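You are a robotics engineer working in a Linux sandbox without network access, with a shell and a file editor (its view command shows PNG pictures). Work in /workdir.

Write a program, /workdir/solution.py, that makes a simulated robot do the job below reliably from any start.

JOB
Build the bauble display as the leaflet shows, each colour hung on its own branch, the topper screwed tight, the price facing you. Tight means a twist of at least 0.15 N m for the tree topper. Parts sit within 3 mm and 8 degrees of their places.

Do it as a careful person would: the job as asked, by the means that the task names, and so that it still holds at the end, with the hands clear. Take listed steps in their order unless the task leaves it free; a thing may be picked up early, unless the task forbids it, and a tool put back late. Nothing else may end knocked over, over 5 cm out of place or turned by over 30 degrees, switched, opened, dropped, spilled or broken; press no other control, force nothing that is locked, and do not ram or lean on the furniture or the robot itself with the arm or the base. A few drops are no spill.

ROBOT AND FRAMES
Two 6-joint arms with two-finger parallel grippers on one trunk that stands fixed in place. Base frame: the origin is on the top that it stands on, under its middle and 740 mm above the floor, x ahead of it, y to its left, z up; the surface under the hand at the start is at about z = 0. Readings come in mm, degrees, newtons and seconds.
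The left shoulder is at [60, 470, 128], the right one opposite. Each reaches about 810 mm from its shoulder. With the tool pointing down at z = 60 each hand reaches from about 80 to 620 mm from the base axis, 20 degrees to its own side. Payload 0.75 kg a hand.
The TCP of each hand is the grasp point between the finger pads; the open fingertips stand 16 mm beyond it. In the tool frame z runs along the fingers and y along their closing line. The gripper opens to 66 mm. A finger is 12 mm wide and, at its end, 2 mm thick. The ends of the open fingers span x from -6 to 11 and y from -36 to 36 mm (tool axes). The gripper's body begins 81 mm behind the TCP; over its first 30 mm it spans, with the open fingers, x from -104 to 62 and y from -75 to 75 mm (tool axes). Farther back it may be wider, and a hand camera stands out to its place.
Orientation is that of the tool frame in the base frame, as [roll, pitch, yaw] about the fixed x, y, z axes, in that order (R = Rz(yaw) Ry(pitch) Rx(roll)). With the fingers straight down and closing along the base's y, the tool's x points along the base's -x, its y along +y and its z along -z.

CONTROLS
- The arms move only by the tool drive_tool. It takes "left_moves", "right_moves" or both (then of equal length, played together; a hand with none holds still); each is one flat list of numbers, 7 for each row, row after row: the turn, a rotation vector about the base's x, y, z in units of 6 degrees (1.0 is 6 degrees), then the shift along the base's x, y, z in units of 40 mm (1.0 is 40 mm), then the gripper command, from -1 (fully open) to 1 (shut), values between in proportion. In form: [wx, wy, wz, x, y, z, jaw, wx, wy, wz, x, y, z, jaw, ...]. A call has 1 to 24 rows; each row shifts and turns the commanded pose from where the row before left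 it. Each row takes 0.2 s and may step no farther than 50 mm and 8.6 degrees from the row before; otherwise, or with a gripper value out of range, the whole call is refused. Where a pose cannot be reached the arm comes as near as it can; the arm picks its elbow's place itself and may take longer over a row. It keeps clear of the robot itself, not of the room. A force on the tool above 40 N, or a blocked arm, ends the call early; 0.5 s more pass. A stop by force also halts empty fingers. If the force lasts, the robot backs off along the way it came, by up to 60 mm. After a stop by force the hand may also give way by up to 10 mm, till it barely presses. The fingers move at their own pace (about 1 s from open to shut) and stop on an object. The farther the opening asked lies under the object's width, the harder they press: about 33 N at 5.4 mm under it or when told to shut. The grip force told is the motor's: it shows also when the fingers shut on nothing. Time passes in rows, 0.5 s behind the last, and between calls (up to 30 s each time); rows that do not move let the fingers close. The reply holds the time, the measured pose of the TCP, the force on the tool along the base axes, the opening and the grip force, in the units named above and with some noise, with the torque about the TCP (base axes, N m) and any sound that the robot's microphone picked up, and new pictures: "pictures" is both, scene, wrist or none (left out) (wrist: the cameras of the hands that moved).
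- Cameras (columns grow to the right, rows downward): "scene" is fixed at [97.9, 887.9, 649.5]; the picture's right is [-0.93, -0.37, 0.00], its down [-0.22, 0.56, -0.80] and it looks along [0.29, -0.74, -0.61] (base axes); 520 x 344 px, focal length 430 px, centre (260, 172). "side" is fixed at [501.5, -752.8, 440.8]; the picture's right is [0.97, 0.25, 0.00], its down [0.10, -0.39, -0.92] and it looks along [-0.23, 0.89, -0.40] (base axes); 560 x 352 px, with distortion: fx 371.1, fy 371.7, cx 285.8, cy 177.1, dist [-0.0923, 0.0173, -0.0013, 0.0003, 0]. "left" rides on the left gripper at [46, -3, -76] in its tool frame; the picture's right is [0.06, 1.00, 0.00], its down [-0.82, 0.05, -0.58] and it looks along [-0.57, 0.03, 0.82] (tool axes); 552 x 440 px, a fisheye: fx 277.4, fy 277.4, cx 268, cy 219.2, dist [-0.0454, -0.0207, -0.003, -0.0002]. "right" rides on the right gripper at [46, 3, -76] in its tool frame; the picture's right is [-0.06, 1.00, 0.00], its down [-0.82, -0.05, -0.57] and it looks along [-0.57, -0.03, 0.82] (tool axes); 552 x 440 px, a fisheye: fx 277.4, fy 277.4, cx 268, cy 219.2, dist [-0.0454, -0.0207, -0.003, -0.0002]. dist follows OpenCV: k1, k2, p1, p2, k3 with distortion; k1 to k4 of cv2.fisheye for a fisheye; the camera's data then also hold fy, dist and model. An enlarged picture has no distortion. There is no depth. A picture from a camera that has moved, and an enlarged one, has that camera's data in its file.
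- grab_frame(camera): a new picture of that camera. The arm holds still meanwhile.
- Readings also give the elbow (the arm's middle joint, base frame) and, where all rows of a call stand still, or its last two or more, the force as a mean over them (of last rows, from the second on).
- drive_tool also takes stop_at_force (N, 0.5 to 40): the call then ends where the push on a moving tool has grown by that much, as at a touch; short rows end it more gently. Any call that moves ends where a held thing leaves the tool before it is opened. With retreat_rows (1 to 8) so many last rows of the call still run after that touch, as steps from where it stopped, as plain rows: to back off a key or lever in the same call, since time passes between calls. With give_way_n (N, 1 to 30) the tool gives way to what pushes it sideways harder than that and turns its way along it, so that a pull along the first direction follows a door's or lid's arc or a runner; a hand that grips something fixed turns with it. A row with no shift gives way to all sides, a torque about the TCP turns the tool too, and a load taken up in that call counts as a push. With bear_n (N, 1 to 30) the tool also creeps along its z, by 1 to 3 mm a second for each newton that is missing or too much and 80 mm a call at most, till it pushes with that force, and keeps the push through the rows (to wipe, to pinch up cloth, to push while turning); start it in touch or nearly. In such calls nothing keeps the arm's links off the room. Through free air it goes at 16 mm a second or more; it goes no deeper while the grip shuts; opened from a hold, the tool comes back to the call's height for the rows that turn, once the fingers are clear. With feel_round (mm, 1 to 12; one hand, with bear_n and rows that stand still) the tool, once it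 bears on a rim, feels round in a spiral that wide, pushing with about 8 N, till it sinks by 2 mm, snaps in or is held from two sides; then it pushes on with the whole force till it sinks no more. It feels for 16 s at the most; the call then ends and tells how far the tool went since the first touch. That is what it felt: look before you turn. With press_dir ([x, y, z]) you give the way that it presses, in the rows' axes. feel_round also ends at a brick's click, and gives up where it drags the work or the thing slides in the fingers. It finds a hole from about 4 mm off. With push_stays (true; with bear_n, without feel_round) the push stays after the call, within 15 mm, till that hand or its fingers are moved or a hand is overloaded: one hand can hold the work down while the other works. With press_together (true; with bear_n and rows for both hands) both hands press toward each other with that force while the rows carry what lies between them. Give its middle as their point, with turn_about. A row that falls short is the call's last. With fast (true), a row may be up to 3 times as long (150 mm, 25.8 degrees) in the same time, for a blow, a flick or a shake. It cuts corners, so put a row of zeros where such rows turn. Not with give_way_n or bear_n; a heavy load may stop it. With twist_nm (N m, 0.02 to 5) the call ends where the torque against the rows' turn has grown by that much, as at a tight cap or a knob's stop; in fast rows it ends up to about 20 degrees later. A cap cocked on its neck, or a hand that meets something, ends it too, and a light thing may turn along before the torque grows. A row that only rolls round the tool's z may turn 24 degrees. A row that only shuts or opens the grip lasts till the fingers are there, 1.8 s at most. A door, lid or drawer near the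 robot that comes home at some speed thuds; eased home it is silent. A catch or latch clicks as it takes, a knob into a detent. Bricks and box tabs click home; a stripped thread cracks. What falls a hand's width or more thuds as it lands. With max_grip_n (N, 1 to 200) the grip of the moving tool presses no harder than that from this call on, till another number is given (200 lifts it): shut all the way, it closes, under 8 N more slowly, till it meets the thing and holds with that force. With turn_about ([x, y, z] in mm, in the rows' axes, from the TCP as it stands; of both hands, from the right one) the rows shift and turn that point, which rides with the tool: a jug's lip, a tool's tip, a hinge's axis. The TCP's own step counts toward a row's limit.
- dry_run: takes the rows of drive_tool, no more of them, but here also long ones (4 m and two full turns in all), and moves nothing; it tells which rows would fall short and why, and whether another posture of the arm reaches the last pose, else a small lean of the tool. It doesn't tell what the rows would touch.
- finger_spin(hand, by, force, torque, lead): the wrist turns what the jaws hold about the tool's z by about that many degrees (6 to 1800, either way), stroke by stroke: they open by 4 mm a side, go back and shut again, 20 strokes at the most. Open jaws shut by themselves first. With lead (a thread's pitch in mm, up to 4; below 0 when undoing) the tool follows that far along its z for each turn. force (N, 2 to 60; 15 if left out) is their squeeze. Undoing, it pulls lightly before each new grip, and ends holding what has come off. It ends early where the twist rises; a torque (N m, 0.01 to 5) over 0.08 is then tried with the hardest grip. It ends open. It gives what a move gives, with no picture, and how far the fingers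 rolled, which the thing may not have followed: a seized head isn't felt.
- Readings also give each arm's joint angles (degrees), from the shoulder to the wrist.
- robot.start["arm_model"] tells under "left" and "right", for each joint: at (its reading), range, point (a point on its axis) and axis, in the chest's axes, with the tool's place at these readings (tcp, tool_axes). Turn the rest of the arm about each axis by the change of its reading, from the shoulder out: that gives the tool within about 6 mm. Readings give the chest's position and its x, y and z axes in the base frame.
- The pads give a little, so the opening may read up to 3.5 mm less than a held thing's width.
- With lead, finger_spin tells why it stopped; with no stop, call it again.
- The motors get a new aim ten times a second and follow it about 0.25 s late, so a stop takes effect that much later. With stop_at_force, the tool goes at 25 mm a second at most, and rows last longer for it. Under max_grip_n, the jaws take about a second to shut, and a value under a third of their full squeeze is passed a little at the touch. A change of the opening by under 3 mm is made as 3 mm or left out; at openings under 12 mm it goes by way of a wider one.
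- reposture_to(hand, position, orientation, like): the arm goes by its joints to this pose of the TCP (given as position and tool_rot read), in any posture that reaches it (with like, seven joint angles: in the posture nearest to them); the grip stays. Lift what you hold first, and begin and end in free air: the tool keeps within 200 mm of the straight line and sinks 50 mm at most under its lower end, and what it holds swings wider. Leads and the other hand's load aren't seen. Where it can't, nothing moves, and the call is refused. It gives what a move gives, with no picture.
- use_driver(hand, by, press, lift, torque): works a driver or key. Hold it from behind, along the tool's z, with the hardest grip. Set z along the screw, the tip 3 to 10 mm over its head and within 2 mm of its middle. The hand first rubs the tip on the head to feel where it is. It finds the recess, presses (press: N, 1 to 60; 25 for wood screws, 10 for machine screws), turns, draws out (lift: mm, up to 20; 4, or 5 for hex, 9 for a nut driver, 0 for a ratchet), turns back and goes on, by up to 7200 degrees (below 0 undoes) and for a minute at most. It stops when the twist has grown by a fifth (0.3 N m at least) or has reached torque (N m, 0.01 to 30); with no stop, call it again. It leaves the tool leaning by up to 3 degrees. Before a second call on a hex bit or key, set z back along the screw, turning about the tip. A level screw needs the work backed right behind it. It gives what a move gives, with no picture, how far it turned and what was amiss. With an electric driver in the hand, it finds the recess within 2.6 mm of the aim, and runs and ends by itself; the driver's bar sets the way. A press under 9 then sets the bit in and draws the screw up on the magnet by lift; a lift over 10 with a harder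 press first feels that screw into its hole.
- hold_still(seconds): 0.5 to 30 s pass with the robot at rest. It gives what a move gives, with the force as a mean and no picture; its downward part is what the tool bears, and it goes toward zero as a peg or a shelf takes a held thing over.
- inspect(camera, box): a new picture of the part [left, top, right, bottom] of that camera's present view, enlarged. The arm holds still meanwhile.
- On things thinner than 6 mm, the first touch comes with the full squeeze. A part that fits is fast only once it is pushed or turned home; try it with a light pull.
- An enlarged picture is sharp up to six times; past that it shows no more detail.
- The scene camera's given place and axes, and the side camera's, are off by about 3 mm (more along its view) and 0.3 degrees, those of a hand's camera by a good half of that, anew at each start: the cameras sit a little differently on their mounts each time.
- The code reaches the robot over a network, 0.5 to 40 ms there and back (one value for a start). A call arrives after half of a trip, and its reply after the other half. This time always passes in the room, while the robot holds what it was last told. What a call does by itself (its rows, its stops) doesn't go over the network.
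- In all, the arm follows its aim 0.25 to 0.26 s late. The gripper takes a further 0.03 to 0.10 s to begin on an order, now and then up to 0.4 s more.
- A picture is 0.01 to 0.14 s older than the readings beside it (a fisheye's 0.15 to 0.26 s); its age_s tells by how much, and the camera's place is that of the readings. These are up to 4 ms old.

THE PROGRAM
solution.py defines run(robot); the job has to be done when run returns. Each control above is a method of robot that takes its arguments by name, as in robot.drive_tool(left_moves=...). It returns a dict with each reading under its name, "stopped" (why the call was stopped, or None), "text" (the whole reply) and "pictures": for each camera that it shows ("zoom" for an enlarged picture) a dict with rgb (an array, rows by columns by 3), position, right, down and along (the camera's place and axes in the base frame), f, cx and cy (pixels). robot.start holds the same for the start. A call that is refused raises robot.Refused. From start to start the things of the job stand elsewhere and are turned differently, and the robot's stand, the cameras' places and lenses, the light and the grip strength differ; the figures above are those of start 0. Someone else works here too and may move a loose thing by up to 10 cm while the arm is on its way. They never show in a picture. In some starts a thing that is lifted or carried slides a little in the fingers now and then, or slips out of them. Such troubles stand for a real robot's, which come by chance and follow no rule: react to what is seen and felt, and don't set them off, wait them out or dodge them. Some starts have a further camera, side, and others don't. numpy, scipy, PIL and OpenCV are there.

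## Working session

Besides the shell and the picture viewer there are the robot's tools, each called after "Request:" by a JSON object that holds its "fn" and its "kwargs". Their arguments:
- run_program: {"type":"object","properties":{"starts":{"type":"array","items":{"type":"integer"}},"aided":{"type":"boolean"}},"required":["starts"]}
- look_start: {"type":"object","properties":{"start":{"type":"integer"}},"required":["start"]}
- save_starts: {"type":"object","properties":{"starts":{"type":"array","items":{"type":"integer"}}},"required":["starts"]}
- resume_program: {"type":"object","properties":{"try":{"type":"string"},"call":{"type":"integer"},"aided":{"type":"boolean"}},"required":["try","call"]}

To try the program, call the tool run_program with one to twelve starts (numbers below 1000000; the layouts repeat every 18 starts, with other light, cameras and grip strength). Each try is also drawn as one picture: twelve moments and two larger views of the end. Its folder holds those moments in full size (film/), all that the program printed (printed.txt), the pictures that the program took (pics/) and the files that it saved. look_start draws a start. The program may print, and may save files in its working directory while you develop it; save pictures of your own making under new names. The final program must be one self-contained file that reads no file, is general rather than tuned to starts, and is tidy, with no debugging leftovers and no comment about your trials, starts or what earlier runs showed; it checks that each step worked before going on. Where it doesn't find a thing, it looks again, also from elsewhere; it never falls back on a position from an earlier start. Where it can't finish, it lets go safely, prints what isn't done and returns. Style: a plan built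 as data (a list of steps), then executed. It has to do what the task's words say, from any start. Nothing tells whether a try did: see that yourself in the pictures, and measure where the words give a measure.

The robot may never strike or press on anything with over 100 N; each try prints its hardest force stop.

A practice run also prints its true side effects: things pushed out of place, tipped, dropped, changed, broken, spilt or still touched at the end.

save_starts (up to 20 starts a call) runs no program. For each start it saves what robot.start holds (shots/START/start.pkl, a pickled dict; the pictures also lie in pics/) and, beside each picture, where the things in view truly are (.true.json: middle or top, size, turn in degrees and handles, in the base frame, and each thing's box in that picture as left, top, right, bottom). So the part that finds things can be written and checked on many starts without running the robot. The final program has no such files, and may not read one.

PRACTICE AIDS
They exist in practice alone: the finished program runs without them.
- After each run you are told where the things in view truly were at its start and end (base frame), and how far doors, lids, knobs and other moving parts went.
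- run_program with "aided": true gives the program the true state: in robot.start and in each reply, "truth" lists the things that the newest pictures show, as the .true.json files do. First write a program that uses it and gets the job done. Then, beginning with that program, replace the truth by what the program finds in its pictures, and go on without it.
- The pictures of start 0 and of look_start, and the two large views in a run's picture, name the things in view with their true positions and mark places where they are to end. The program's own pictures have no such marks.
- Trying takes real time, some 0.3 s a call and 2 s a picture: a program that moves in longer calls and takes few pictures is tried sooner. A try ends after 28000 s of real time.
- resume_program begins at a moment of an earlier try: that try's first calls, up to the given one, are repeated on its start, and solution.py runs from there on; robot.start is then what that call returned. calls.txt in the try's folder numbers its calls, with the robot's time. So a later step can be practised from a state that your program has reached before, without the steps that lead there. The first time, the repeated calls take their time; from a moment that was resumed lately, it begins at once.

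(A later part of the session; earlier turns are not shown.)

```bash
cd /workdir && cat src/e_arm.py
```

```text
# ---------------------------------------------------------------- the room

class Trouble(Exception):
    """Something did not go as it should."""


class BadGrip(Trouble):
    """The hand has to put down what it holds, and take it anew."""

    def __init__(self, arm):
        super().__init__("the %s does not sit well in the %s hand" % (arm.held.name, arm.side))


class Room:
    """What an arm has to keep clear of: a floor, large bodies with flat faces, and a cloud."""

    def __init__(self, floor, slabs, clouds):
        self.floor, self.slabs = floor, slabs
        self.cloud = np.vstack(clouds + [body.cloud_at(place) for body, place in slabs])

    def gap(self, body, place):
        own = body.cloud_at(place)
        return min((own[:, 2] - own[:, 3]).min() - self.floor, body.gap(place, self.cloud),
                   *(slab.gap(at, own) for slab, at in self.slabs))


PEDESTAL = Rod((0, 0, 0), (0, 0, 120), 72).cloud(20)


def limbs(side, q):
    points = chain(side, q)[1]
    return [Rod(points[1], points[2], 50), Rod(points[2], points[3], 38)]


def slack(side, q, room, width, load=None):
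    """Room to spare round an arm in a posture; load is a body with its pose in the hand."""
    if not within_limits(q):
        return -np.inf
    tool = forward(side, q)
    links = limbs(side, q)
    own = np.vstack([PEDESTAL + [*SHOULDER[side][:2], 0, 0], links[0].cloud(20)])
    gaps = [room.gap(fingers(round(width)), tool), room.gap(PALM, tool) - 5, PALM.gap(tool, own)]
    gaps += [(link.distance(room.cloud[:, :3]) - room.cloud[:, 3]).min() - 15 for link in links]
    if load:
        gaps += [room.gap(load[0], tool @ load[1]), load[0].gap(tool @ load[1], own)]
    return min(gaps)


def sweep(side, a, b):
    """About how far the hand's farthest point goes between two postures."""
    d = difference(forward(side, b), forward(side, a))
    return max(np.linalg.norm(d[:3]) + 2.6 * np.linalg.norm(d[3:]), 3 * np.abs(b - a).max())


def find_way(side, start, goal, room_at, margin, growth):
    """Postures that lead from start to goal, found by growing a tree from each end, or None.

    The room to spare has to grow with the distance from the ends, up to a margin.
    """
    ends = [(end, room_at(end) - 1.5) for end in (start, goal)]

    def free(a, b):
        steps = np.linspace(a, b, 2 + int(sweep(side, a, b) / 14))[1:]
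        return all(room_at(q) >= min(margin, *(spare + growth * sweep(side, end, q) for end, spare in ends))
                   for q in steps[np.argsort(np.arange(len(steps)) * 0.618 % 1)])

    def branch(tree, q):
        for way in sorted(tree, key=lambda way: np.abs(way[-1] - q) @ [6, 6, 6, 3, 3, 2])[:2]:
            if free(way[-1], q):
                return way + [q]

    if free(start, goal):
        return [goal]
    dice, trees = np.random.default_rng(0), ([[start]], [[goal]])
    for k in range(700):
        near, size = start + (goal - start) * dice.choice([0, 1, dice.random()]), 0.3 + dice.random() * min(3, k / 25)
        tool = forward(side, near)
        drift = 25 * unit(SHOULDER[side] - tool[:3, 3]) + [0, 0, 35]
        q = joints_for(side, nudged(tool, size * dice.normal([*drift, 0, 0, 0], [40, 40, 40, 8, 8, 8])), near)
        if q is None or room_at(q) < margin / 2:
            continue
        ways = [branch(tree, q) for tree in trees]
        if all(ways):
            way = ways[0] + ways[1][-2::-1]
            for i in range(len(way) - 2, 0, -1):
                if free(way[i - 1], way[i + 1]):
                    del way[i]
            return way[1:]
        for tree, way in zip(trees, ways):
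            if way:
                tree.append(way)


# ---------------------------------------------------------------- an arm with its camera

class Arm:
    """Poses here are true ones: the joints' readings are corrected by calibrated offsets."""

    def __init__(self, cell, side):
        self.cell, self.side = cell, side
        self.offsets, self.opening, self.trace = np.zeros(6), WIDEST, []
        self.held, self.grip, self.pinch = None, None, 0.0
        self.read = read_joints(side, cell.reply)
        self.trail = Trail(side)
        self.aim = self.trail.aim(self.read)
        start = cell.reply["pictures"][side]
        self.tint = table_tint(start["rgb"])
        self.lens = Picture(start, self.tint)
        self.mount = self.told_mount = inverse(forward(side, self.read)) @ self.lens.camera

    @property
    def q(self):
        return self.read + self.offsets

    @property
    def tool(self):
        return forward(self.side, self.q)

    @property
    def width(self):
        return self.cell.reply[self.side + "_grip_width"]

    @property
    def load(self):
        return self.held and (self.held.body, self.held.in_hand)

    def cloud(self):
        return np.vstack([PALM.cloud_at(self.tool), fingers(round(self.width)).cloud_at(self.tool)] +
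                         [limb.cloud(20) for limb in limbs(self.side, self.q)])

    def posture(self, tool, near=None):
        q = joints_for(self.side, tool, near)
        return q if within_limits(q) else None

    def drive(self, aims, rest=0, **options):
        """Plays commanded poses as rows. Tells whether they ran to their end."""
        jaw = 1 - 2 * float(np.clip(self.opening, 0, WIDEST)) / WIDEST
        aims = list(aims) + [aims[-1] if aims else self.aim] * rest
        for first in range(0, len(aims), 24):
            part = [self.aim] + aims[first:first + 24]
            steps = [difference(b, a) for a, b in zip(part, part[1:])]
            rows = [float(x) for d in steps for x in (*d[3:] / 6, *d[:3] / 40, jaw)]
            reply = self.cell.call("drive_tool", **{self.side + "_moves": rows}, **options)
            short = any("out of reach" in key for key in reply)
            self.aim = self.trail.aim(self.read) if short else forward(self.side, self.read) if reply["stopped"] else part[-1]
            if self.held and self.width < self.pinch / 2:
                raise Trouble("the %s has slipped out of the %s hand" % (self.held.name, self.side))
            if short or reply["stopped"]:
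                note("STOP", short, reply["stopped"])
                self.trail.age(1.0)
                return False
        return True

    def follow(self, postures, stride=30.0, rest=0, free=True, **options):
        """Goes through postures, commanding ahead of each joint by its friction and its sag.

        In free air, the miss at the end tells where the command really lies.
        """
        aims, start, here, step = [], self.q, self.q, np.zeros(6)
        for q in postures:
            step = q - here
            self.trail.push = np.where(np.abs(step) > 0.04, np.sign(step), self.trail.push)
            for between in np.linspace(here, q, 1 + int(np.ceil(sweep(self.side, here, q) / stride + 1e-6)))[1:]:
                aim, last = self.trail.aim(between - self.offsets), (aims or [self.aim])[-1]
                d = difference(aim, last)
                count = int(max(np.linalg.norm(d[:3]) / 48, np.linalg.norm(d[3:]) / 8.4)) + 1
                aims += [nudged(last, d * (k + 1) / count) for k in range(count)]
            here = q
        arrived = self.drive(aims, rest, **options)
        moved = np.abs(self.q - start)
        self.trail.age(4e-4 * (1 + moved.max()), 2.5e-5 * moved.max())
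        if arrived and free:
            self.trail.learn(self.read, self.aim, (moved > 0.12) & (np.abs(step) > 0.04))
        return arrived

    def straight(self, start, end, near):
        """Postures along a straight line of the tool, or None where it leaves the arm's reach."""
        d, postures = difference(end, start), []
        for t in np.linspace(0, 1, 2 + int(np.linalg.norm(d * [1, 1, 1, 2, 2, 2]) / 20))[1:]:
            near = self.posture(nudged(start, d * t), near)
            if near is None:
                return None
            postures.append(near)
        return postures

    def move(self, tool, stride=12.0, **options):
        postures = self.straight(self.tool, tool, self.q)
        if postures is None:
            raise Trouble("a place is out of the %s hand's reach" % self.side)
        self.trace.append(self.tool)
        return self.follow(postures, stride, **options)

    def retrace(self):
        """Backs out of close quarters by the way that the hand came in."""
        for tool in self.trace[::-1]:
            self.move(tool, 8, free=False)
        self.trace = []

    def settle(self, tool, point=PAD):
        """Creeps up to a pose in free air, so that no joint has to turn back. Tells the miss at a point of the hand."""
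        way = difference(self.tool, tool)
        left = np.linalg.norm(way[:3])
        for short in [d for d in (7, 3) if left > d + 3] + [0]:
            self.move(nudged(tool, way * short / left), 6)
        return carry(tool, point) - carry(self.tool, point)

    def travel(self, tool, room):
        """Goes to a pose by a way that keeps clear of everything."""
        goal = self.posture(tool)
        if goal is None:
            raise Trouble("a place is out of the %s hand's reach" % self.side)
        width = max(self.width, self.opening)
        for margin, growth in ((20, 0.12), (14, 0.05), (8, 0.02)):
            way = find_way(self.side, self.q, goal, lambda q: slack(self.side, q, room, width, self.load), margin, growth)
            if way:
                break
        else:
            raise Trouble("there is no free way for the %s hand" % self.side)
        if margin < 20: note("TIGHT WAY", margin)
        self.trace = []
        for q in way:
            ease = q + (self.q - q) * min(1, 15 / (sweep(self.side, self.q, q) + 1e-6))
            if not self.follow([ease, (ease + q) / 2, q], 40):
                raise Trouble("the %s hand was stopped on its way" % self.side)

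    def open_to(self, width):
        self.opening = width
        self.drive([], 1)

    def close(self, force=200):
        self.opening = 0.0
        self.drive([], 1, max_grip_n=force)
        self.drive([], 2)
        self.pinch = self.width

    def pinches(self):
        """Whether the opening suits the grip; the pads give a little."""
        return -5.5 < self.width - self.grip.span < 2.5 and self.width >= self.pinch / 2

    def release(self, place, opening=None):
        """Opens the hand on what it holds, which is then at some place, or lost."""
        self.held.place, self.held.in_hand, self.held = place, None, None
        self.open_to(opening or self.grip.opening)

    def view(self, point, distance, azimuth, tilt, above=0.1):
        """The tool's pose from which its camera has a point ahead, a little clear of the fingers."""
        R = pointing(azimuth, tilt)
        camera = pose(R=R) @ self.mount
        return pose(point - camera[:3, 3] - distance * unit(camera[:3, 2] - above * camera[:3, 1]), R)

    def zoom(self, points, margin=15):
        """An enlarged picture that takes in some points of the room, once the arm has come to rest."""
        self.cell.call("hold_still", seconds=0.7)
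        uv = self.lens.project(carry(inverse(self.tool @ self.mount), points))
        low = np.clip(uv.min(0) - margin, 0, self.lens.size - 60)
        high = np.clip(uv.max(0) + margin, low + 60, self.lens.size)
        data = self.cell.call("inspect", camera=self.side, box=[int(x) for x in (*low, *high)])["pictures"]["zoom"]
        self.read = joints_for(self.side, camera_pose(data) @ inverse(self.told_mount), self.read)
        return Picture(data, self.tint, self.tool @ self.mount, [(fingers(round(self.width + 1)).shapes, inverse(self.mount), 1.0)])

    def calibrate_mount(self):
        """Finds where the camera sits from where it sees the open fingertips."""
        tips = fingertips(self.width)
        picture = self.zoom(carry(self.tool, np.vstack([tip.corners for tip in tips])))
        fit = Fit(lambda x: [(picture, [(tips, inverse(shifted(self.told_mount, x)))], [])], [2.5] * 3, slide=30)
        if fit.support[0] > 0.2:
            self.mount = shifted(self.told_mount, fit.x)
```

```bash
cd /workdir && cat src/f_cell.py
```

```text
# ---------------------------------------------------------------- the robot at its table

TRUNK = Body([Rod((0, 0, 0), (0, 0, 900), 50)])
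LEAFLET = Body([Solid([(x + 0.53 * z, y, z) for x in (518, 700) for y in (-140, 400) for z in (0, 280)])], 40)
TALLEST = 95.0
UNSURVEYED = Body([block((200, -800, 0), (800, -340, 88))], 40)
PARKED = {"left": pose((230, 400, 260), pointing(-20, 10)), "right": pose((230, -280, 250), pointing(20, 10))}
SURVEY = {"left": [((360, 410), 0), ((340, 400), -55), ((230, 220), -50), ((400, 280), -30), ((290, 60), -55), ((450, 50), -60)],
          "right": [((350, -170), 30), ((360, -120), 75), ((330, 30), 65)]}


class Cell:
    def __init__(self, robot):
        self.robot, self.reply = robot, robot.start
        self.left, self.right = Arm(self, "left"), Arm(self, "right")
        self.things = [Thing(name, kind) for name, kind, count in KIT for _ in range(count)]
        self.base, self.leaflet = None, pose()

    def call(self, control, **arguments):
        reply = getattr(self.robot, control)(**arguments)
        if "left_position" in reply:
            self.reply = reply
            for arm in (self.left, self.right):
                arm.read = read_joints(arm.side, reply)
        return reply

    def loose(self, name):
        """The things of some name that are still to be fitted, the nearest to the left arm first."""
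        things = [thing for thing in self.things if thing.name == name and thing.seat is None and thing.place is not None]
        return sorted(things, key=lambda thing: np.linalg.norm(thing.place[:3, 3] - SHOULDER["left"]))

    def fitted(self, name):
        return next(thing for thing in self.things if thing.name == name and thing.seat is not None)

    def room(self, arm, without=(), floor=0.0):
        """As long as a thing is lost, the whole table counts as covered with things."""
        other = self.right if arm is self.left else self.left
        clouds = [TRUNK.cloud] + ([] if other in without else [other.cloud()])
        clouds += [thing.body.cloud_at(thing.place) for thing in self.things
                   if thing.place is not None and thing not in without]
        slabs = [(LEAFLET, self.leaflet), (UNSURVEYED, pose())]
        if self.base is not None:
            slabs += [] if SLAB in without else [(SLAB, self.base)]
            clouds += [] if POST in without else [POST.cloud_at(self.base)]
        return Room(TALLEST if any(thing.lost for thing in self.things) else floor, slabs, clouds)

    def go_and_see(self, arm, point, distances, azimuths, tilts, spare=25, above=0.1):
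        """Takes the first of some views of a point that the arm can get to."""
        room = self.room(arm)
        for azimuth, distance, tilt in product(azimuths, distances, tilts):
            tool = arm.view(point, distance, azimuth, tilt, above)
            if slack(arm.side, arm.posture(tool), room, WIDEST, arm.load) > spare:
                arm.travel(tool, room)
                return True
        return False

    def rise(self):
        """Lifts both hands straight up, above the post if they can."""
        for arm in (self.left, self.right):
            lifts = np.arange(0, STUD_TOP + 45 - arm.tool[2, 3], 10)
            lift = max([0, *(z for z in lifts if arm.posture(shifted(arm.tool, [0, 0, z + 15])) is not None)])
            arm.move(shifted(arm.tool, [0, 0, lift]), 25)

    def park(self, arm):
        if np.linalg.norm(difference(arm.tool, PARKED[arm.side])) > 15:
            arm.travel(PARKED[arm.side], self.room(arm))

    def move_base(self, place):
        """Stands the base, with all that has been fitted to it, at a new place."""
        self.base = upright(*place[:2, 3], 0, heading(place[:, 0]))
        for thing in self.things:
            if thing.seat is not None:
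                thing.place = self.base @ thing.seat

    def seat(self, thing):
        """Notes that a thing has got to its goal."""
        thing.seat, thing.place, thing.goal = thing.goal, self.base @ thing.goal, None

    def base_in(self, picture, yaw):
        """The base's pose, turned by about some yaw, from a wide picture: the post is a tall line on a white block."""
        feet = np.array(list(product(np.arange(200, 560, 3.0), np.arange(-200, 400, 3.0), [0])))
        clad = max([BASE_TOP] + [thing.seat[2, 3] + thing.kind.half for thing in self.things if thing.seat is not None and thing.kind.half])

        def seen(materials, points):
            uv = picture.project(carry(inverse(picture.camera), (feet[:, None] + points).reshape(-1, 3)))
            return sample(cv2.GaussianBlur(sum(map(picture.material, materials)), (0, 0), 1.0), uv.reshape(len(feet), -1, 2))

        line = np.linspace((0, 0, 35), (0, 0, 280), 30)
        post = np.where(line[:, 2] > clad, seen(["brass"], line), seen(["brown", "green"], line)).mean(1)
        foot = feet[(post * (0.2 + seen(["marble"], ring(50, BASE_TOP, 12)).mean(1))).argmax()]
        shapes = SLAB.shapes + (POST.shapes if clad == BASE_TOP else [])
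        fits = [fit_body([picture], shapes, upright(*foot, yaw + more), [8, 8, 3, 0.3, 0.3, 10], slide=10) for more in range(-45, 45, 15)]
        place, fit = max(fits, key=lambda found: found[1].support[0])
        note("base in", fit, place[:2, 3], heading(place[:, 0]))
        return upright(*place[:2, 3], 0, yaw + wrap(heading(place[:, 0]) - yaw, 90)) if fit.support[0] > 0.4 else None

    def spot_base(self, cameras=("scene", "side", "left", "right")):
        """The base's rough pose from the first of some cameras that shows it, or None."""
        for camera in [name for name in cameras if name in self.robot.start["pictures"]]:
            data = self.call("grab_frame", camera=camera)["pictures"][camera]
            place = self.base_in(Picture(data, table_tint(data["rgb"])), -90 if self.base is None else heading(self.base[:, 0]))
            if place is not None:
                return place

    def view_base(self, arm, turns, tilt, spread, spare=25, margin=45):
        """Looks at the base from one of some sides. Tells the picture, the base's pose in it and the fit, or None."""
        azimuths = heading(self.base[:3, 3] - SHOULDER[arm.side]) + np.array(turns)
        if not self.go_and_see(arm, carry(self.base, (0, 0, 130)), (310, 350, 280, 400), azimuths, (tilt, tilt / 2), spare):
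            return None
        picture = arm.zoom(carry(self.base, np.vstack([rectangle(65, 65, 0), rectangle(65, 65, BASE_TOP), [(0, 0, STUD_TOP)]])), margin)
        fitted = [(thing.body.shapes, thing.place) for thing in self.things if thing.seat is not None]
        seen, fit = fit_body([picture], SLAB.shapes + POST.shapes, self.base, spread, fitted,
                             slide=70, turns=range(-6, 7, 3), reaches=(14, 10, 6, 4, 2.5, 2))
        note("view base", [picture], fit, difference(seen, self.base))
        return (picture, seen, fit) if fit.support[0] > 0.55 else None

    def follow_base(self):
        """Finds the base anew, as it may have been moved."""
        rough = self.spot_base(("scene", "side"))
        if rough is not None and np.linalg.norm(difference(rough, self.base) * [1, 1, 0, 0, 0, 3]) > 35:
            self.move_base(rough)
        for turned, tilt in ((-30, 10), (30, 30), (0, 20)):
            view = self.view_base(self.left, (turned, turned / 2), tilt, [20, 20, 1.5, 0.3, 0.3, 6])
            if view:
                return self.move_base(view[1])
            for picture in self.overview(self.left, self.base[:2, 3], heading(self.base[:3, 3] - SHOULDER["left"]) + turned, 260):
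                rough = self.base_in(picture, heading(self.base[:, 0]))
                self.move_base(self.base if rough is None else rough)
        raise Trouble("the base is nowhere to be seen")

    def calibrate(self, arm, turns):
        """Finds an arm's joint offsets, and with the left arm the base's place, from views of the base."""
        arm.calibrate_mount()
        mount, base, views = arm.mount, self.base, []
        spread = np.r_[[3.0] * 6, [0.7] * 3, [0.2] * 3, [8, 8, 5] if arm is self.left else [1, 1, 0.1]]

        def misses(x):
            at = nudged(base, np.r_[x[12:14], 0, 0, 0, x[14]])
            return np.hstack([weights @ difference(camera @ inverse(forward(arm.side, read + x[:6]) @ nudged(mount, x[6:12])) @ at, seen)
                              for read, camera, seen, weights in views] + [x / spread])

        for turned, tilt in turns:
            view = self.view_base(arm, turned * np.array([1, 0.8, 0.6, 0.4]), tilt, [20, 20, 20, 4, 4, 4],
                                  25 if views else 33, 20 if len(views) > 1 else 45)
            if view is None:
                continue
            picture, seen, fit = view
            doubt = np.linalg.inv(fit.information) + np.diag([0.5] * 3 + [0.08] * 3) ** 2
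            views.append((arm.read, picture.camera, seen, np.linalg.cholesky(np.linalg.inv(doubt)).T))
            x = least_squares(misses, np.zeros(15), loss="soft_l1", f_scale=2.5).x
            arm.offsets, arm.mount = x[:6], nudged(mount, x[6:12])
            if arm is self.left:
                self.base = nudged(base, np.r_[x[12:14], 0, 0, 0, x[14]])
        if len(views) < 3:
            raise Trouble("the %s camera does not see the base well" % arm.side)

    def cover(self, picture, place, but=None):
        """What may stand between a camera and a place."""
        sight = Rod(picture.camera[:3, 3], place[:3, 3], 70)
        bodies = [(thing.body, thing.place) for thing in self.things if thing.place is not None and thing is not but]
        bodies += [(arm.held.body, arm.tool @ arm.held.in_hand) for arm in (self.left, self.right) if arm.held not in (None, but)]
        bodies += [(POST, self.base), (SLAB, self.base)] if but else []
        return [(body.shapes, at) for body, at in bodies if sight.distance(body.cloud_at(at)[:, :3]).min() < 0]

    def overview(self, arm, spot, azimuth, radius=150):
        """A wide picture of the table round a spot, as a list that is empty where the arm can't get there."""
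        point = np.array([*spot, 20.0])
        if not self.go_and_see(arm, point, (340, 300, 380), azimuth + np.array([0, -15, 15, -30, 30]), (0, 12), 20, 0.28):
            return []
        return [arm.zoom(point + np.vstack([ring(radius, 0, 8), ring(60, 80, 8)]), 2)]

    def survey(self, arm, turned=0):
        return [picture for spot, azimuth in SURVEY[arm.side] for picture in self.overview(arm, spot, azimuth + turned)]

    def find_all(self, pictures, fallen=False):
        """Finds every loose thing whose place isn't known, with more views as long as one is missing."""
        more = product((25, -25, 0), (self.left, self.right))
        while True:
            recognise(pictures, self.things, fallen=fallen)
            missing = [thing.name for thing in self.things if thing.lost]
            if not missing:
                return
            turned, arm = next(more, (None, None))
            if arm is None:
                raise Trouble("not found: " + ", ".join(missing))
            pictures = self.survey(arm, turned)
            self.park(arm)

    def prepare(self):
        """Calibrates both arms on the base and finds all the parts. The leaflet can stand no nearer than the tray's far edge."""
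        self.rise()
        self.base = self.spot_base()
        if self.base is None:
            raise Trouble("the base is nowhere to be seen")
        self.park(self.right)
        self.calibrate(self.left, [(0, 20), (-45, 5), (-40, 30), (45, 30), (50, 5)])
        pictures = self.survey(self.left)
        self.park(self.left)
        self.calibrate(self.right, [(0, 20), (-35, 25), (35, 5), (30, 35), (-15, 35)])
        pictures += self.survey(self.right)
        self.park(self.right)
        self.find_all(pictures)
        self.leaflet = pose((max(0, self.loose("price tag")[0].place[0, 3] + 40 - LEAFLET.low[0]), 0, 0))

    def find_again(self, thing, arm, spot):
        """Looks for a thing that isn't where it was: first round a spot, then everywhere."""
        thing.place = thing.seat = thing.goal = None
        for turned in (0, 40, -40):
            recognise(self.overview(arm, spot[:2], heading(spot - SHOULDER[arm.side]) + turned, 190), self.things, fallen=True)
            if not thing.lost:
                note("FOUND", thing.name, thing.place[:3, 3], lean(thing.place))
                return
        self.park(arm)
        self.find_all([], fallen=True)
        note("FOUND", thing.name, thing.place[:3, 3], lean(thing.place))

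    def match(self, picture, thing, place, spread, doubt, turns=(0,), least=0.55):
        """The pose of a thing that lies within some millimetres of a guess, or None where too little of its outline shows."""
        scale = picture.f / np.linalg.norm(place[:3, 3] - picture.camera[:3, 3])
        found, fit = fit_body([picture], thing.body.shapes, place, spread, self.cover(picture, place, thing),
                              slide=doubt * scale * (doubt > 2), turns=turns, reaches=(14, 10, 6, 4, 2.5, 2))
        note("match", thing.name, picture, fit, found, place, spread, doubt)
        return found if fit.counts[0] > 40 and fit.support[0] > least * thing.kind.crisp else None

    def close_up(self, arm, thing, place, also=()):
        near = thing.body.cloud[:, :3]
        points = carry(place, near[np.linalg.norm(near, axis=1) < 85])
        return arm.zoom(np.vstack([points, points.mean(0) + ring(35, 0, 4), *also]), 25)

    def see(self, arm, thing, doubt=10.0):
        """Renews the place of a thing from where the arm stands. Tells whether it is there."""
        found = self.match(self.close_up(arm, thing, thing.place), thing, thing.place, [doubt / 2, doubt / 2, 2, 0.8, 0.8, doubt], doubt)
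        if found is not None:
            thing.place = found
        return found is not None

    def miss_of(self, thing, seat, turns=(0, 40, -40)):
        """Goes and sees how far a thing is off a seat on the base. Tells None where it isn't there."""
        arm, place = self.left, self.base @ seat
        for turned in turns:
            azimuths = heading(self.base[:3, 1]) + turned + np.array([0, -15, 15, -30, 30])
            if self.go_and_see(arm, carry(place, (0, 0, 20)), (180, 210, 240, 280), azimuths, (20, 10, 40), 12, 0.2):
                found = self.match(self.close_up(arm, thing, place), thing, place, [3, 3, 3, 6, 6, 3], 8, range(-16, 17, 4))
                if found is not None:
                    return difference(found, place)

    def see_in_hand(self, arm, picture=None):
        """Renews the pose of the held thing, which can slide and swivel between the pads. Tells whether it is there."""
        thing, tool, pad = arm.held, arm.tool, pose(PAD)
        slip = difference(inverse(pad) @ thing.in_hand @ arm.grip.tool @ pad, pose()) * [1, 0, 1, 0, 1, 0]
        place = tool @ nudged(pad, slip) @ inverse(arm.grip.tool @ pad)
        picture = picture or self.close_up(arm, thing, place)
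        lever = np.cross(tool[:3, :3].T, place[:3, 3] - carry(tool, PAD)).T
        B = np.block([[tool[:3, :3], np.radians(lever)], [np.zeros((3, 3)), tool[:3, :3]]]) * [3, 0.4, 3, 0.7, 4, 0.7]
        for doubt, least in ((0, 0.7), (12, 0.6), (0, 0.4)):
            found = self.match(picture, thing, place, B @ B.T, doubt, least=least)
            if found is not None:
                thing.in_hand = inverse(tool) @ found
                return True
        return False
```

```bash
cd /workdir && cat src/g_hands.py src/h_post.py
```

```text
# ---------------------------------------------------------------- taking and putting down

def spare(arm, tools, room, width, load=None):
    """The least room round an arm in some poses of its tool."""
    least = np.inf
    for tool in tools:
        least = min(least, slack(arm.side, arm.posture(tool), room, width, load))
        if least < -20:
            break
    return least


def strain(arm, tool):
    """Grows as a pose gets awkward: a wrist that is twisted, folded or nearly straight, an elbow that is nearly straight."""
    q = arm.posture(tool)
    if q is None:
        return np.inf
    return abs(q[3]) / 30 + 3 * ramp(abs(q[5]), 90, 165) + 3 * ramp(q[4], 90, 120) + 6 * ramp(abs(q[4]), 25, 5) + 8 * ramp(q[2], 50, 25)


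def backed(tool, distance):
    return tool @ pose((0, 0, -distance))


def standoff(thing, tool):
    """The pose from which the fingers go straight in, with their tips just higher than the thing."""
    cloud = thing.body.cloud_at(thing.place)
    rise = (cloud[:, 2] + cloud[:, 3]).max() + 12 - carry(tool, PAD)[2]
    return backed(tool, float(np.clip(rise / max(0.3, -tool[2, 2]), 38, 85)))


def choose_grip(cell, arm, thing, grips, onward=None):
    """The grip with most room to take a thing where it is; onward(thing, grip) tells the room for what follows."""
    room, rated = cell.room(arm, [thing], -12), []
    for grip in grips:
        tool = thing.place @ grip.tool
        lowest = carry(tool, np.vstack([PALM.cloud[:, :3], fingers(round(grip.opening)).cloud[:, :3]]))[:, 2].min()
        gap = spare(arm, [tool, standoff(thing, tool), shifted(tool, [0, 0, 40])], room, grip.opening) if lowest > 0 else 0
        if gap > 1 and onward:
            gap = min(gap, onward(thing, grip))
        if gap > 1:
            rated.append((min(gap, 12) - strain(arm, tool) / 2 - 0.002 * len(rated), grip))
    return max(rated, key=lambda pair: pair[0])[1] if rated else None


def take(cell, arm, thing, grip):
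    """One attempt to take a thing. Tells whether the hand has it; if not, its place is known anew."""
    known, arm.grip, arm.opening = thing.place, grip, grip.opening
    arm.travel(standoff(thing, known @ grip.tool), cell.room(arm))
    there = cell.see(arm, thing)
    if there and np.linalg.norm(difference(thing.place, known) * [1, 1, 1, 0, 0, 0.5]) > 12:
        return False
    if there:
        arm.move(backed(thing.place @ grip.tool, 14), 10)
        there = cell.see(arm, thing, 4)
    if there:
        tool = thing.place @ grip.tool
        miss = arm.settle(tool)
        arm.close()
        note("take", thing.name, miss, arm.width)
        if arm.pinches():
            arm.held, thing.in_hand, thing.home, thing.place = thing, inverse(arm.tool) @ thing.place, thing.place, None
            arm.trace = []
            arm.move(shifted(tool, [0, 0, 40]), 10)
            if cell.see_in_hand(arm) or arm.width > 0.3:
                arm.trace = []
                return True
            arm.move(tool, 10)
            arm.release(thing.home)
        arm.open_to(grip.opening)
        arm.move(standoff(thing, tool))
        there = cell.see(arm, thing)
    if not there:
        arm.move(standoff(thing, known @ grip.tool))
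        cell.find_again(thing, arm, known[:3, 3])
    return False


def check_grip(cell, arm, picture=None):
    if not (arm.pinches() and cell.see_in_hand(arm, picture)):
        raise BadGrip(arm)


def pick(cell, arm, thing, grips, onward=None):
    """Takes a thing by the best of some grips. Tells False where none of them will do."""
    for _ in range(6):
        grip = choose_grip(cell, arm, thing, grips, onward)
        if grip is None:
            return False
        if take(cell, arm, thing, grip):
            return True
    raise Trouble("the %s hand does not get hold of the %s" % (arm.side, thing.name))


def let_go(arm, place, back=45, opening=None):
    """Opens the hand on a thing that has come to some place, and draws it back along the fingers."""
    arm.release(place, opening)
    arm.trace = []
    arm.move(backed(arm.tool, back), 10)
    arm.trace = []


def handy_place(cell, arm):
    """A pose on the bare table at which an arm can stand what it holds, and the left hand can take it well."""
    thing, kind, left = arm.held, arm.held.kind, cell.left
    room, later = cell.room(arm, [left], -50), cell.room(left, [cell.right], -50)

    def ease(hand, tool, room):
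        return min(20, spare(hand, [tool, backed(tool, 45), shifted(tool, [0, 0, 40])], room, kind.grips[0].opening)) - 2 * strain(hand, tool)

    rated = []
    for x, y, rest in product(range(170, 460, 30), range(-200, 330, 30), spun(20, kind.standing[0])):
        place = shifted(rest, [x, y, 0])
        cost = strain(arm, place @ inverse(thing.in_hand)) + np.hypot(x - 230, y - 60) / 150
        gap = room.gap(thing.body, place) if cost < 8 else 0
        if gap > 10:
            tools = sorted((place @ grip.tool for grip in kind.grips[::1 + len(kind.grips) // 12]), key=lambda tool: strain(left, tool))[:4]
            rated.append((cost + strain(left, tools[0]) - gap / 6, place, tools))
    best = (0, None)
    for _, place, tools in sorted(rated, key=lambda entry: entry[0])[:150]:
        rating = min(ease(arm, place @ inverse(thing.in_hand), room), max(ease(left, tool, later) for tool in tools))
        best = (rating, place) if rating > best[0] + 2 else best
    if best[1] is None:
        raise Trouble("there is no room to put down the " + thing.name)
    return best[1]


def put_down(cell, arm):
    """Stands what a hand holds on the table, or back in the tray that it came from."""
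    thing, arm.held.goal = arm.held, None
    place = thing.home if isinstance(thing.kind, (Bauble, Tag)) else handy_place(cell, arm)
    note("dry", arm.side[0], thing.name, place[:2, 3].round(), round(heading(place[:, 0])))
    arm.travel(shifted(place, [0, 0, 35]) @ inverse(thing.in_hand), cell.room(arm))
    cell.see_in_hand(arm)
    arm.move(shifted(place, [0, 0, 6]) @ inverse(thing.in_hand), 10)
    arm.move(shifted(place, [0, 0, -2]) @ inverse(thing.in_hand), 3, free=False)
    let_go(arm, place)


def relay(cell, thing):
    """Has either hand stand a thing where the left one can take it well. Tells whether one could."""
    for arm, other in ((cell.right, cell.left), (cell.left, cell.right))[::1 if thing.place[1, 3] < 50 else -1]:
        cell.park(other)
        if pick(cell, arm, thing, thing.kind.loose_grips):
            put_down(cell, arm)
            cell.park(cell.right)
            return True
    return False


def fetch(cell, name, onward=None):
    """Gets a loose thing of some name into the left hand, unless it has one, and tells which."""
    left = cell.left
    for _ in range(4):
        if left.held or any(pick(cell, left, thing, thing.kind.grips, onward) for thing in cell.loose(name)):
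            return left.held
        if not any(relay(cell, thing) for thing in cell.loose(name)):
            break
    raise Trouble("there is no room to take the " + name)


# ---------------------------------------------------------------- onto the post

def above_stud(thing, base, yaw, height, in_hand=None):
    """The tool's pose that has the held thing on the post's axis, its underside at a height over the stud."""
    return base @ upright(0, 0, STUD_TOP + height + thing.kind.half, yaw) @ inverse(thing.in_hand if in_hand is None else in_hand)


def choose_yaw(cell, thing, seat, in_hand, extra=(0,)):
    """The turn about the post at which the left hand has most room from the stud down to the seat, or None."""
    arm, room, rated = cell.left, cell.room(cell.left, [thing]), []
    for symmetry in thing.kind.symmetries:
        yaw = heading((seat @ symmetry)[:, 0])
        heights = np.linspace(10, seat[2, 3] - thing.kind.half - STUD_TOP, 5)
        tools = [above_stud(thing, cell.base, yaw + more, height, in_hand) for height in heights for more in extra]
        gap = spare(arm, tools + [backed(tools[-1], 45)], room, arm.grip.opening)
        if gap > 0:
            rated.append((min(gap, 12) - max(strain(arm, tool) for tool in tools), yaw))
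    return max(rated)[1] if rated else None


def sight(cell, tools, points):
    """Pictures of the held thing and of some points, from some poses of the left hand, with the thing's pose renewed."""
    arm, thing, pictures, seen = cell.left, cell.left.held, [], []
    for tool in tools:
        arm.move(tool(thing)) if pictures else arm.travel(tool(thing), cell.room(arm))
        pictures.append(cell.close_up(arm, thing, arm.tool @ thing.in_hand, [points]))
        seen.append(cell.see_in_hand(arm, pictures[-1]))
        pictures[-1].cover.append((thing.body.shapes, inverse(arm.mount) @ thing.in_hand, 0.5))
    if not (arm.pinches() and any(seen)):
        raise BadGrip(arm)
    return pictures


def sight_post(cell, yaw):
    """The base's pose as the left hand finds it by the post's top, from either side of it."""
    tools = [lambda thing, aside=aside: above_stud(thing, cell.base, yaw, 10) @ pose((0, aside, 0)) for aside in (18, -18)]
    pictures = sight(cell, tools, carry(cell.base, [(0, 0, POST_TOP - 35)]))
    top, fitted = pose((0, 0, POST_TOP)), [(other.body.shapes, other.place) for other in cell.things if other.seat is not None]
    B = np.block([[np.eye(3), np.radians(np.cross(np.eye(3), -top[:3, 3]).T)], [np.zeros((3, 3)), np.eye(3)]]) * [4, 4, 2, 0.4, 0.4, 0.5]
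    base, fit = best_fit(pictures, POST.shapes, cell.base, B @ B.T, fitted, 60, 0.8)
    note("post", pictures, fit, base @ top, cell.base @ top)
    if np.mean(fit.support) < 0.45:
        raise Trouble("the post is not where it was")
    return base


def onto_stud(cell, name, seat, depth):
    """Fetches a part and lowers it some way over the stud. Tells the part, its turn, and the base's pose as it was found."""
    arm, thing = cell.left, fetch(cell, name)
    yaw = choose_yaw(cell, thing, seat, thing.in_hand)
    if yaw is None:
        raise BadGrip(arm)
    thing.goal = upright(0, 0, seat[2, 3], yaw)
    for _ in range(4):
        base = sight_post(cell, yaw)
        mouth = carry(thing.in_hand, (0, 0, -thing.kind.half))
        for _ in range(2):
            arm.move(above_stud(thing, base, yaw, 8), 6)
            miss = arm.settle(above_stud(thing, base, yaw, 3), mouth)
            arm.move(above_stud(thing, base, yaw, -depth), 3, free=False, rest=1)
            at = carry(inverse(base) @ arm.tool, mouth) - [0, 0, STUD_TOP]
            note("stud", miss, at, cell.reply["left_contact_force"])
            if at[2] < -0.45 * depth:
                return thing, yaw, base
            arm.move(above_stud(thing, base, yaw, 14), 5, free=False)
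    raise Trouble("the %s does not go onto the stud" % name)


def slide_on(cell, name, seat):
    """Puts a sleeve or a branch on the post and carries it down to its seat."""
    arm = cell.left
    thing, yaw, base = onto_stud(cell, name, seat, 10)

    def lag(height, turned):
        tool = above_stud(thing, base, yaw + turned, height)
        arm.move(tool, 4, free=False, rest=1)
        note("down", height, turned, difference(arm.tool, tool), cell.reply["left_contact_force"], cell.reply["stopped"])
        return arm.tool[2, 3] - tool[2, 3]

    bottom = seat[2, 3] - thing.kind.half - STUD_TOP + 1
    for height in np.linspace(max(bottom, -25), bottom, 2 + int((-25 - bottom) / 40)):
        if not any(lag(height, turned) < 4 for turned in (0, 2, -2, 4, -4)):
            raise Trouble("the %s sticks on the post" % name)
    let_go(arm, base @ thing.goal)
    if not cell.see(arm, thing, 6) or abs(carry(inverse(base), thing.place[:3, 3])[2] - seat[2, 3]) > 4:
        raise Trouble("the %s is not on its seat" % name)
    cell.seat(thing)


def swing(arm, axis, start, end, stride, **options):
    """Takes a hand round an upright axis, with its grip, from one turn to another."""
    postures = [arm.q]
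    for yaw in np.linspace(start, end, 2 + int(abs(end - start) / 8))[1:]:
        postures.append(arm.posture(axis @ upright(0, 0, 0, yaw) @ arm.grip.tool, postures[-1]))
        if postures[-1] is None:
            raise Trouble("the %s hand cannot reach round the post" % arm.side)
    arm.follow(postures[1:], stride, **options)


def overstretched(cell):
    """Whether the left arm would be nearly straight, or too short, to bring a bauble round the far ends of the lower branches."""
    ends = (upright(155, 16, 75, -90), upright(16, 131, 125, 180))
    postures = [cell.left.posture(cell.base @ upright(0, 0, 0, drift) @ end @ Bauble.grips[0].tool) for end in ends for drift in (0, -5)]
    return any(q is None or q[2] < 38 for q in postures)


def turn_base(cell, branch, by):
    """Turns the base by a branch's hub. The pads give, so it may follow only part of the way."""
    arm = cell.left
    arm.grip = choose_grip(cell, arm, branch, branch.kind.deep_grips)
    if arm.grip is None:
        raise Trouble("there is no room to turn the base")
    arm.opening = arm.grip.opening
    arm.travel(backed(branch.place @ arm.grip.tool, 45), cell.room(arm))
    if not cell.see(arm, branch, 6):
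        raise Trouble("the %s is not where it was" % branch.name)
    arm.settle(branch.place @ arm.grip.tool)
    arm.close()
    swing(arm, branch.place, 0, by, 4, free=False, rest=2)
    arm.drive([arm.trail.aim(arm.read)])
    note("turned", difference(arm.tool @ inverse(arm.grip.tool), branch.place), arm.width)
    arm.open_to(arm.grip.opening)
    arm.move(backed(arm.tool, 50), 10)
    arm.trace = []
    cell.move_base(cell.base @ upright(0, 0, 0, 0.7 * by))
    cell.follow_base()


def square_up(cell, name, most):
    """Where the base stands too far askew for the arm's reach, turns it toward the robot, by so many degrees at most."""
    goal = heading(cell.base[:, 0]) - np.clip(wrap(heading(cell.base[:, 0]) + 88), -most, most)
    for _ in range(4):
        by = wrap(goal - heading(cell.base[:, 0]))
        if abs(by) > 4 and overstretched(cell):
            turn_base(cell, cell.fitted(name), by + 3 * np.sign(by))
```

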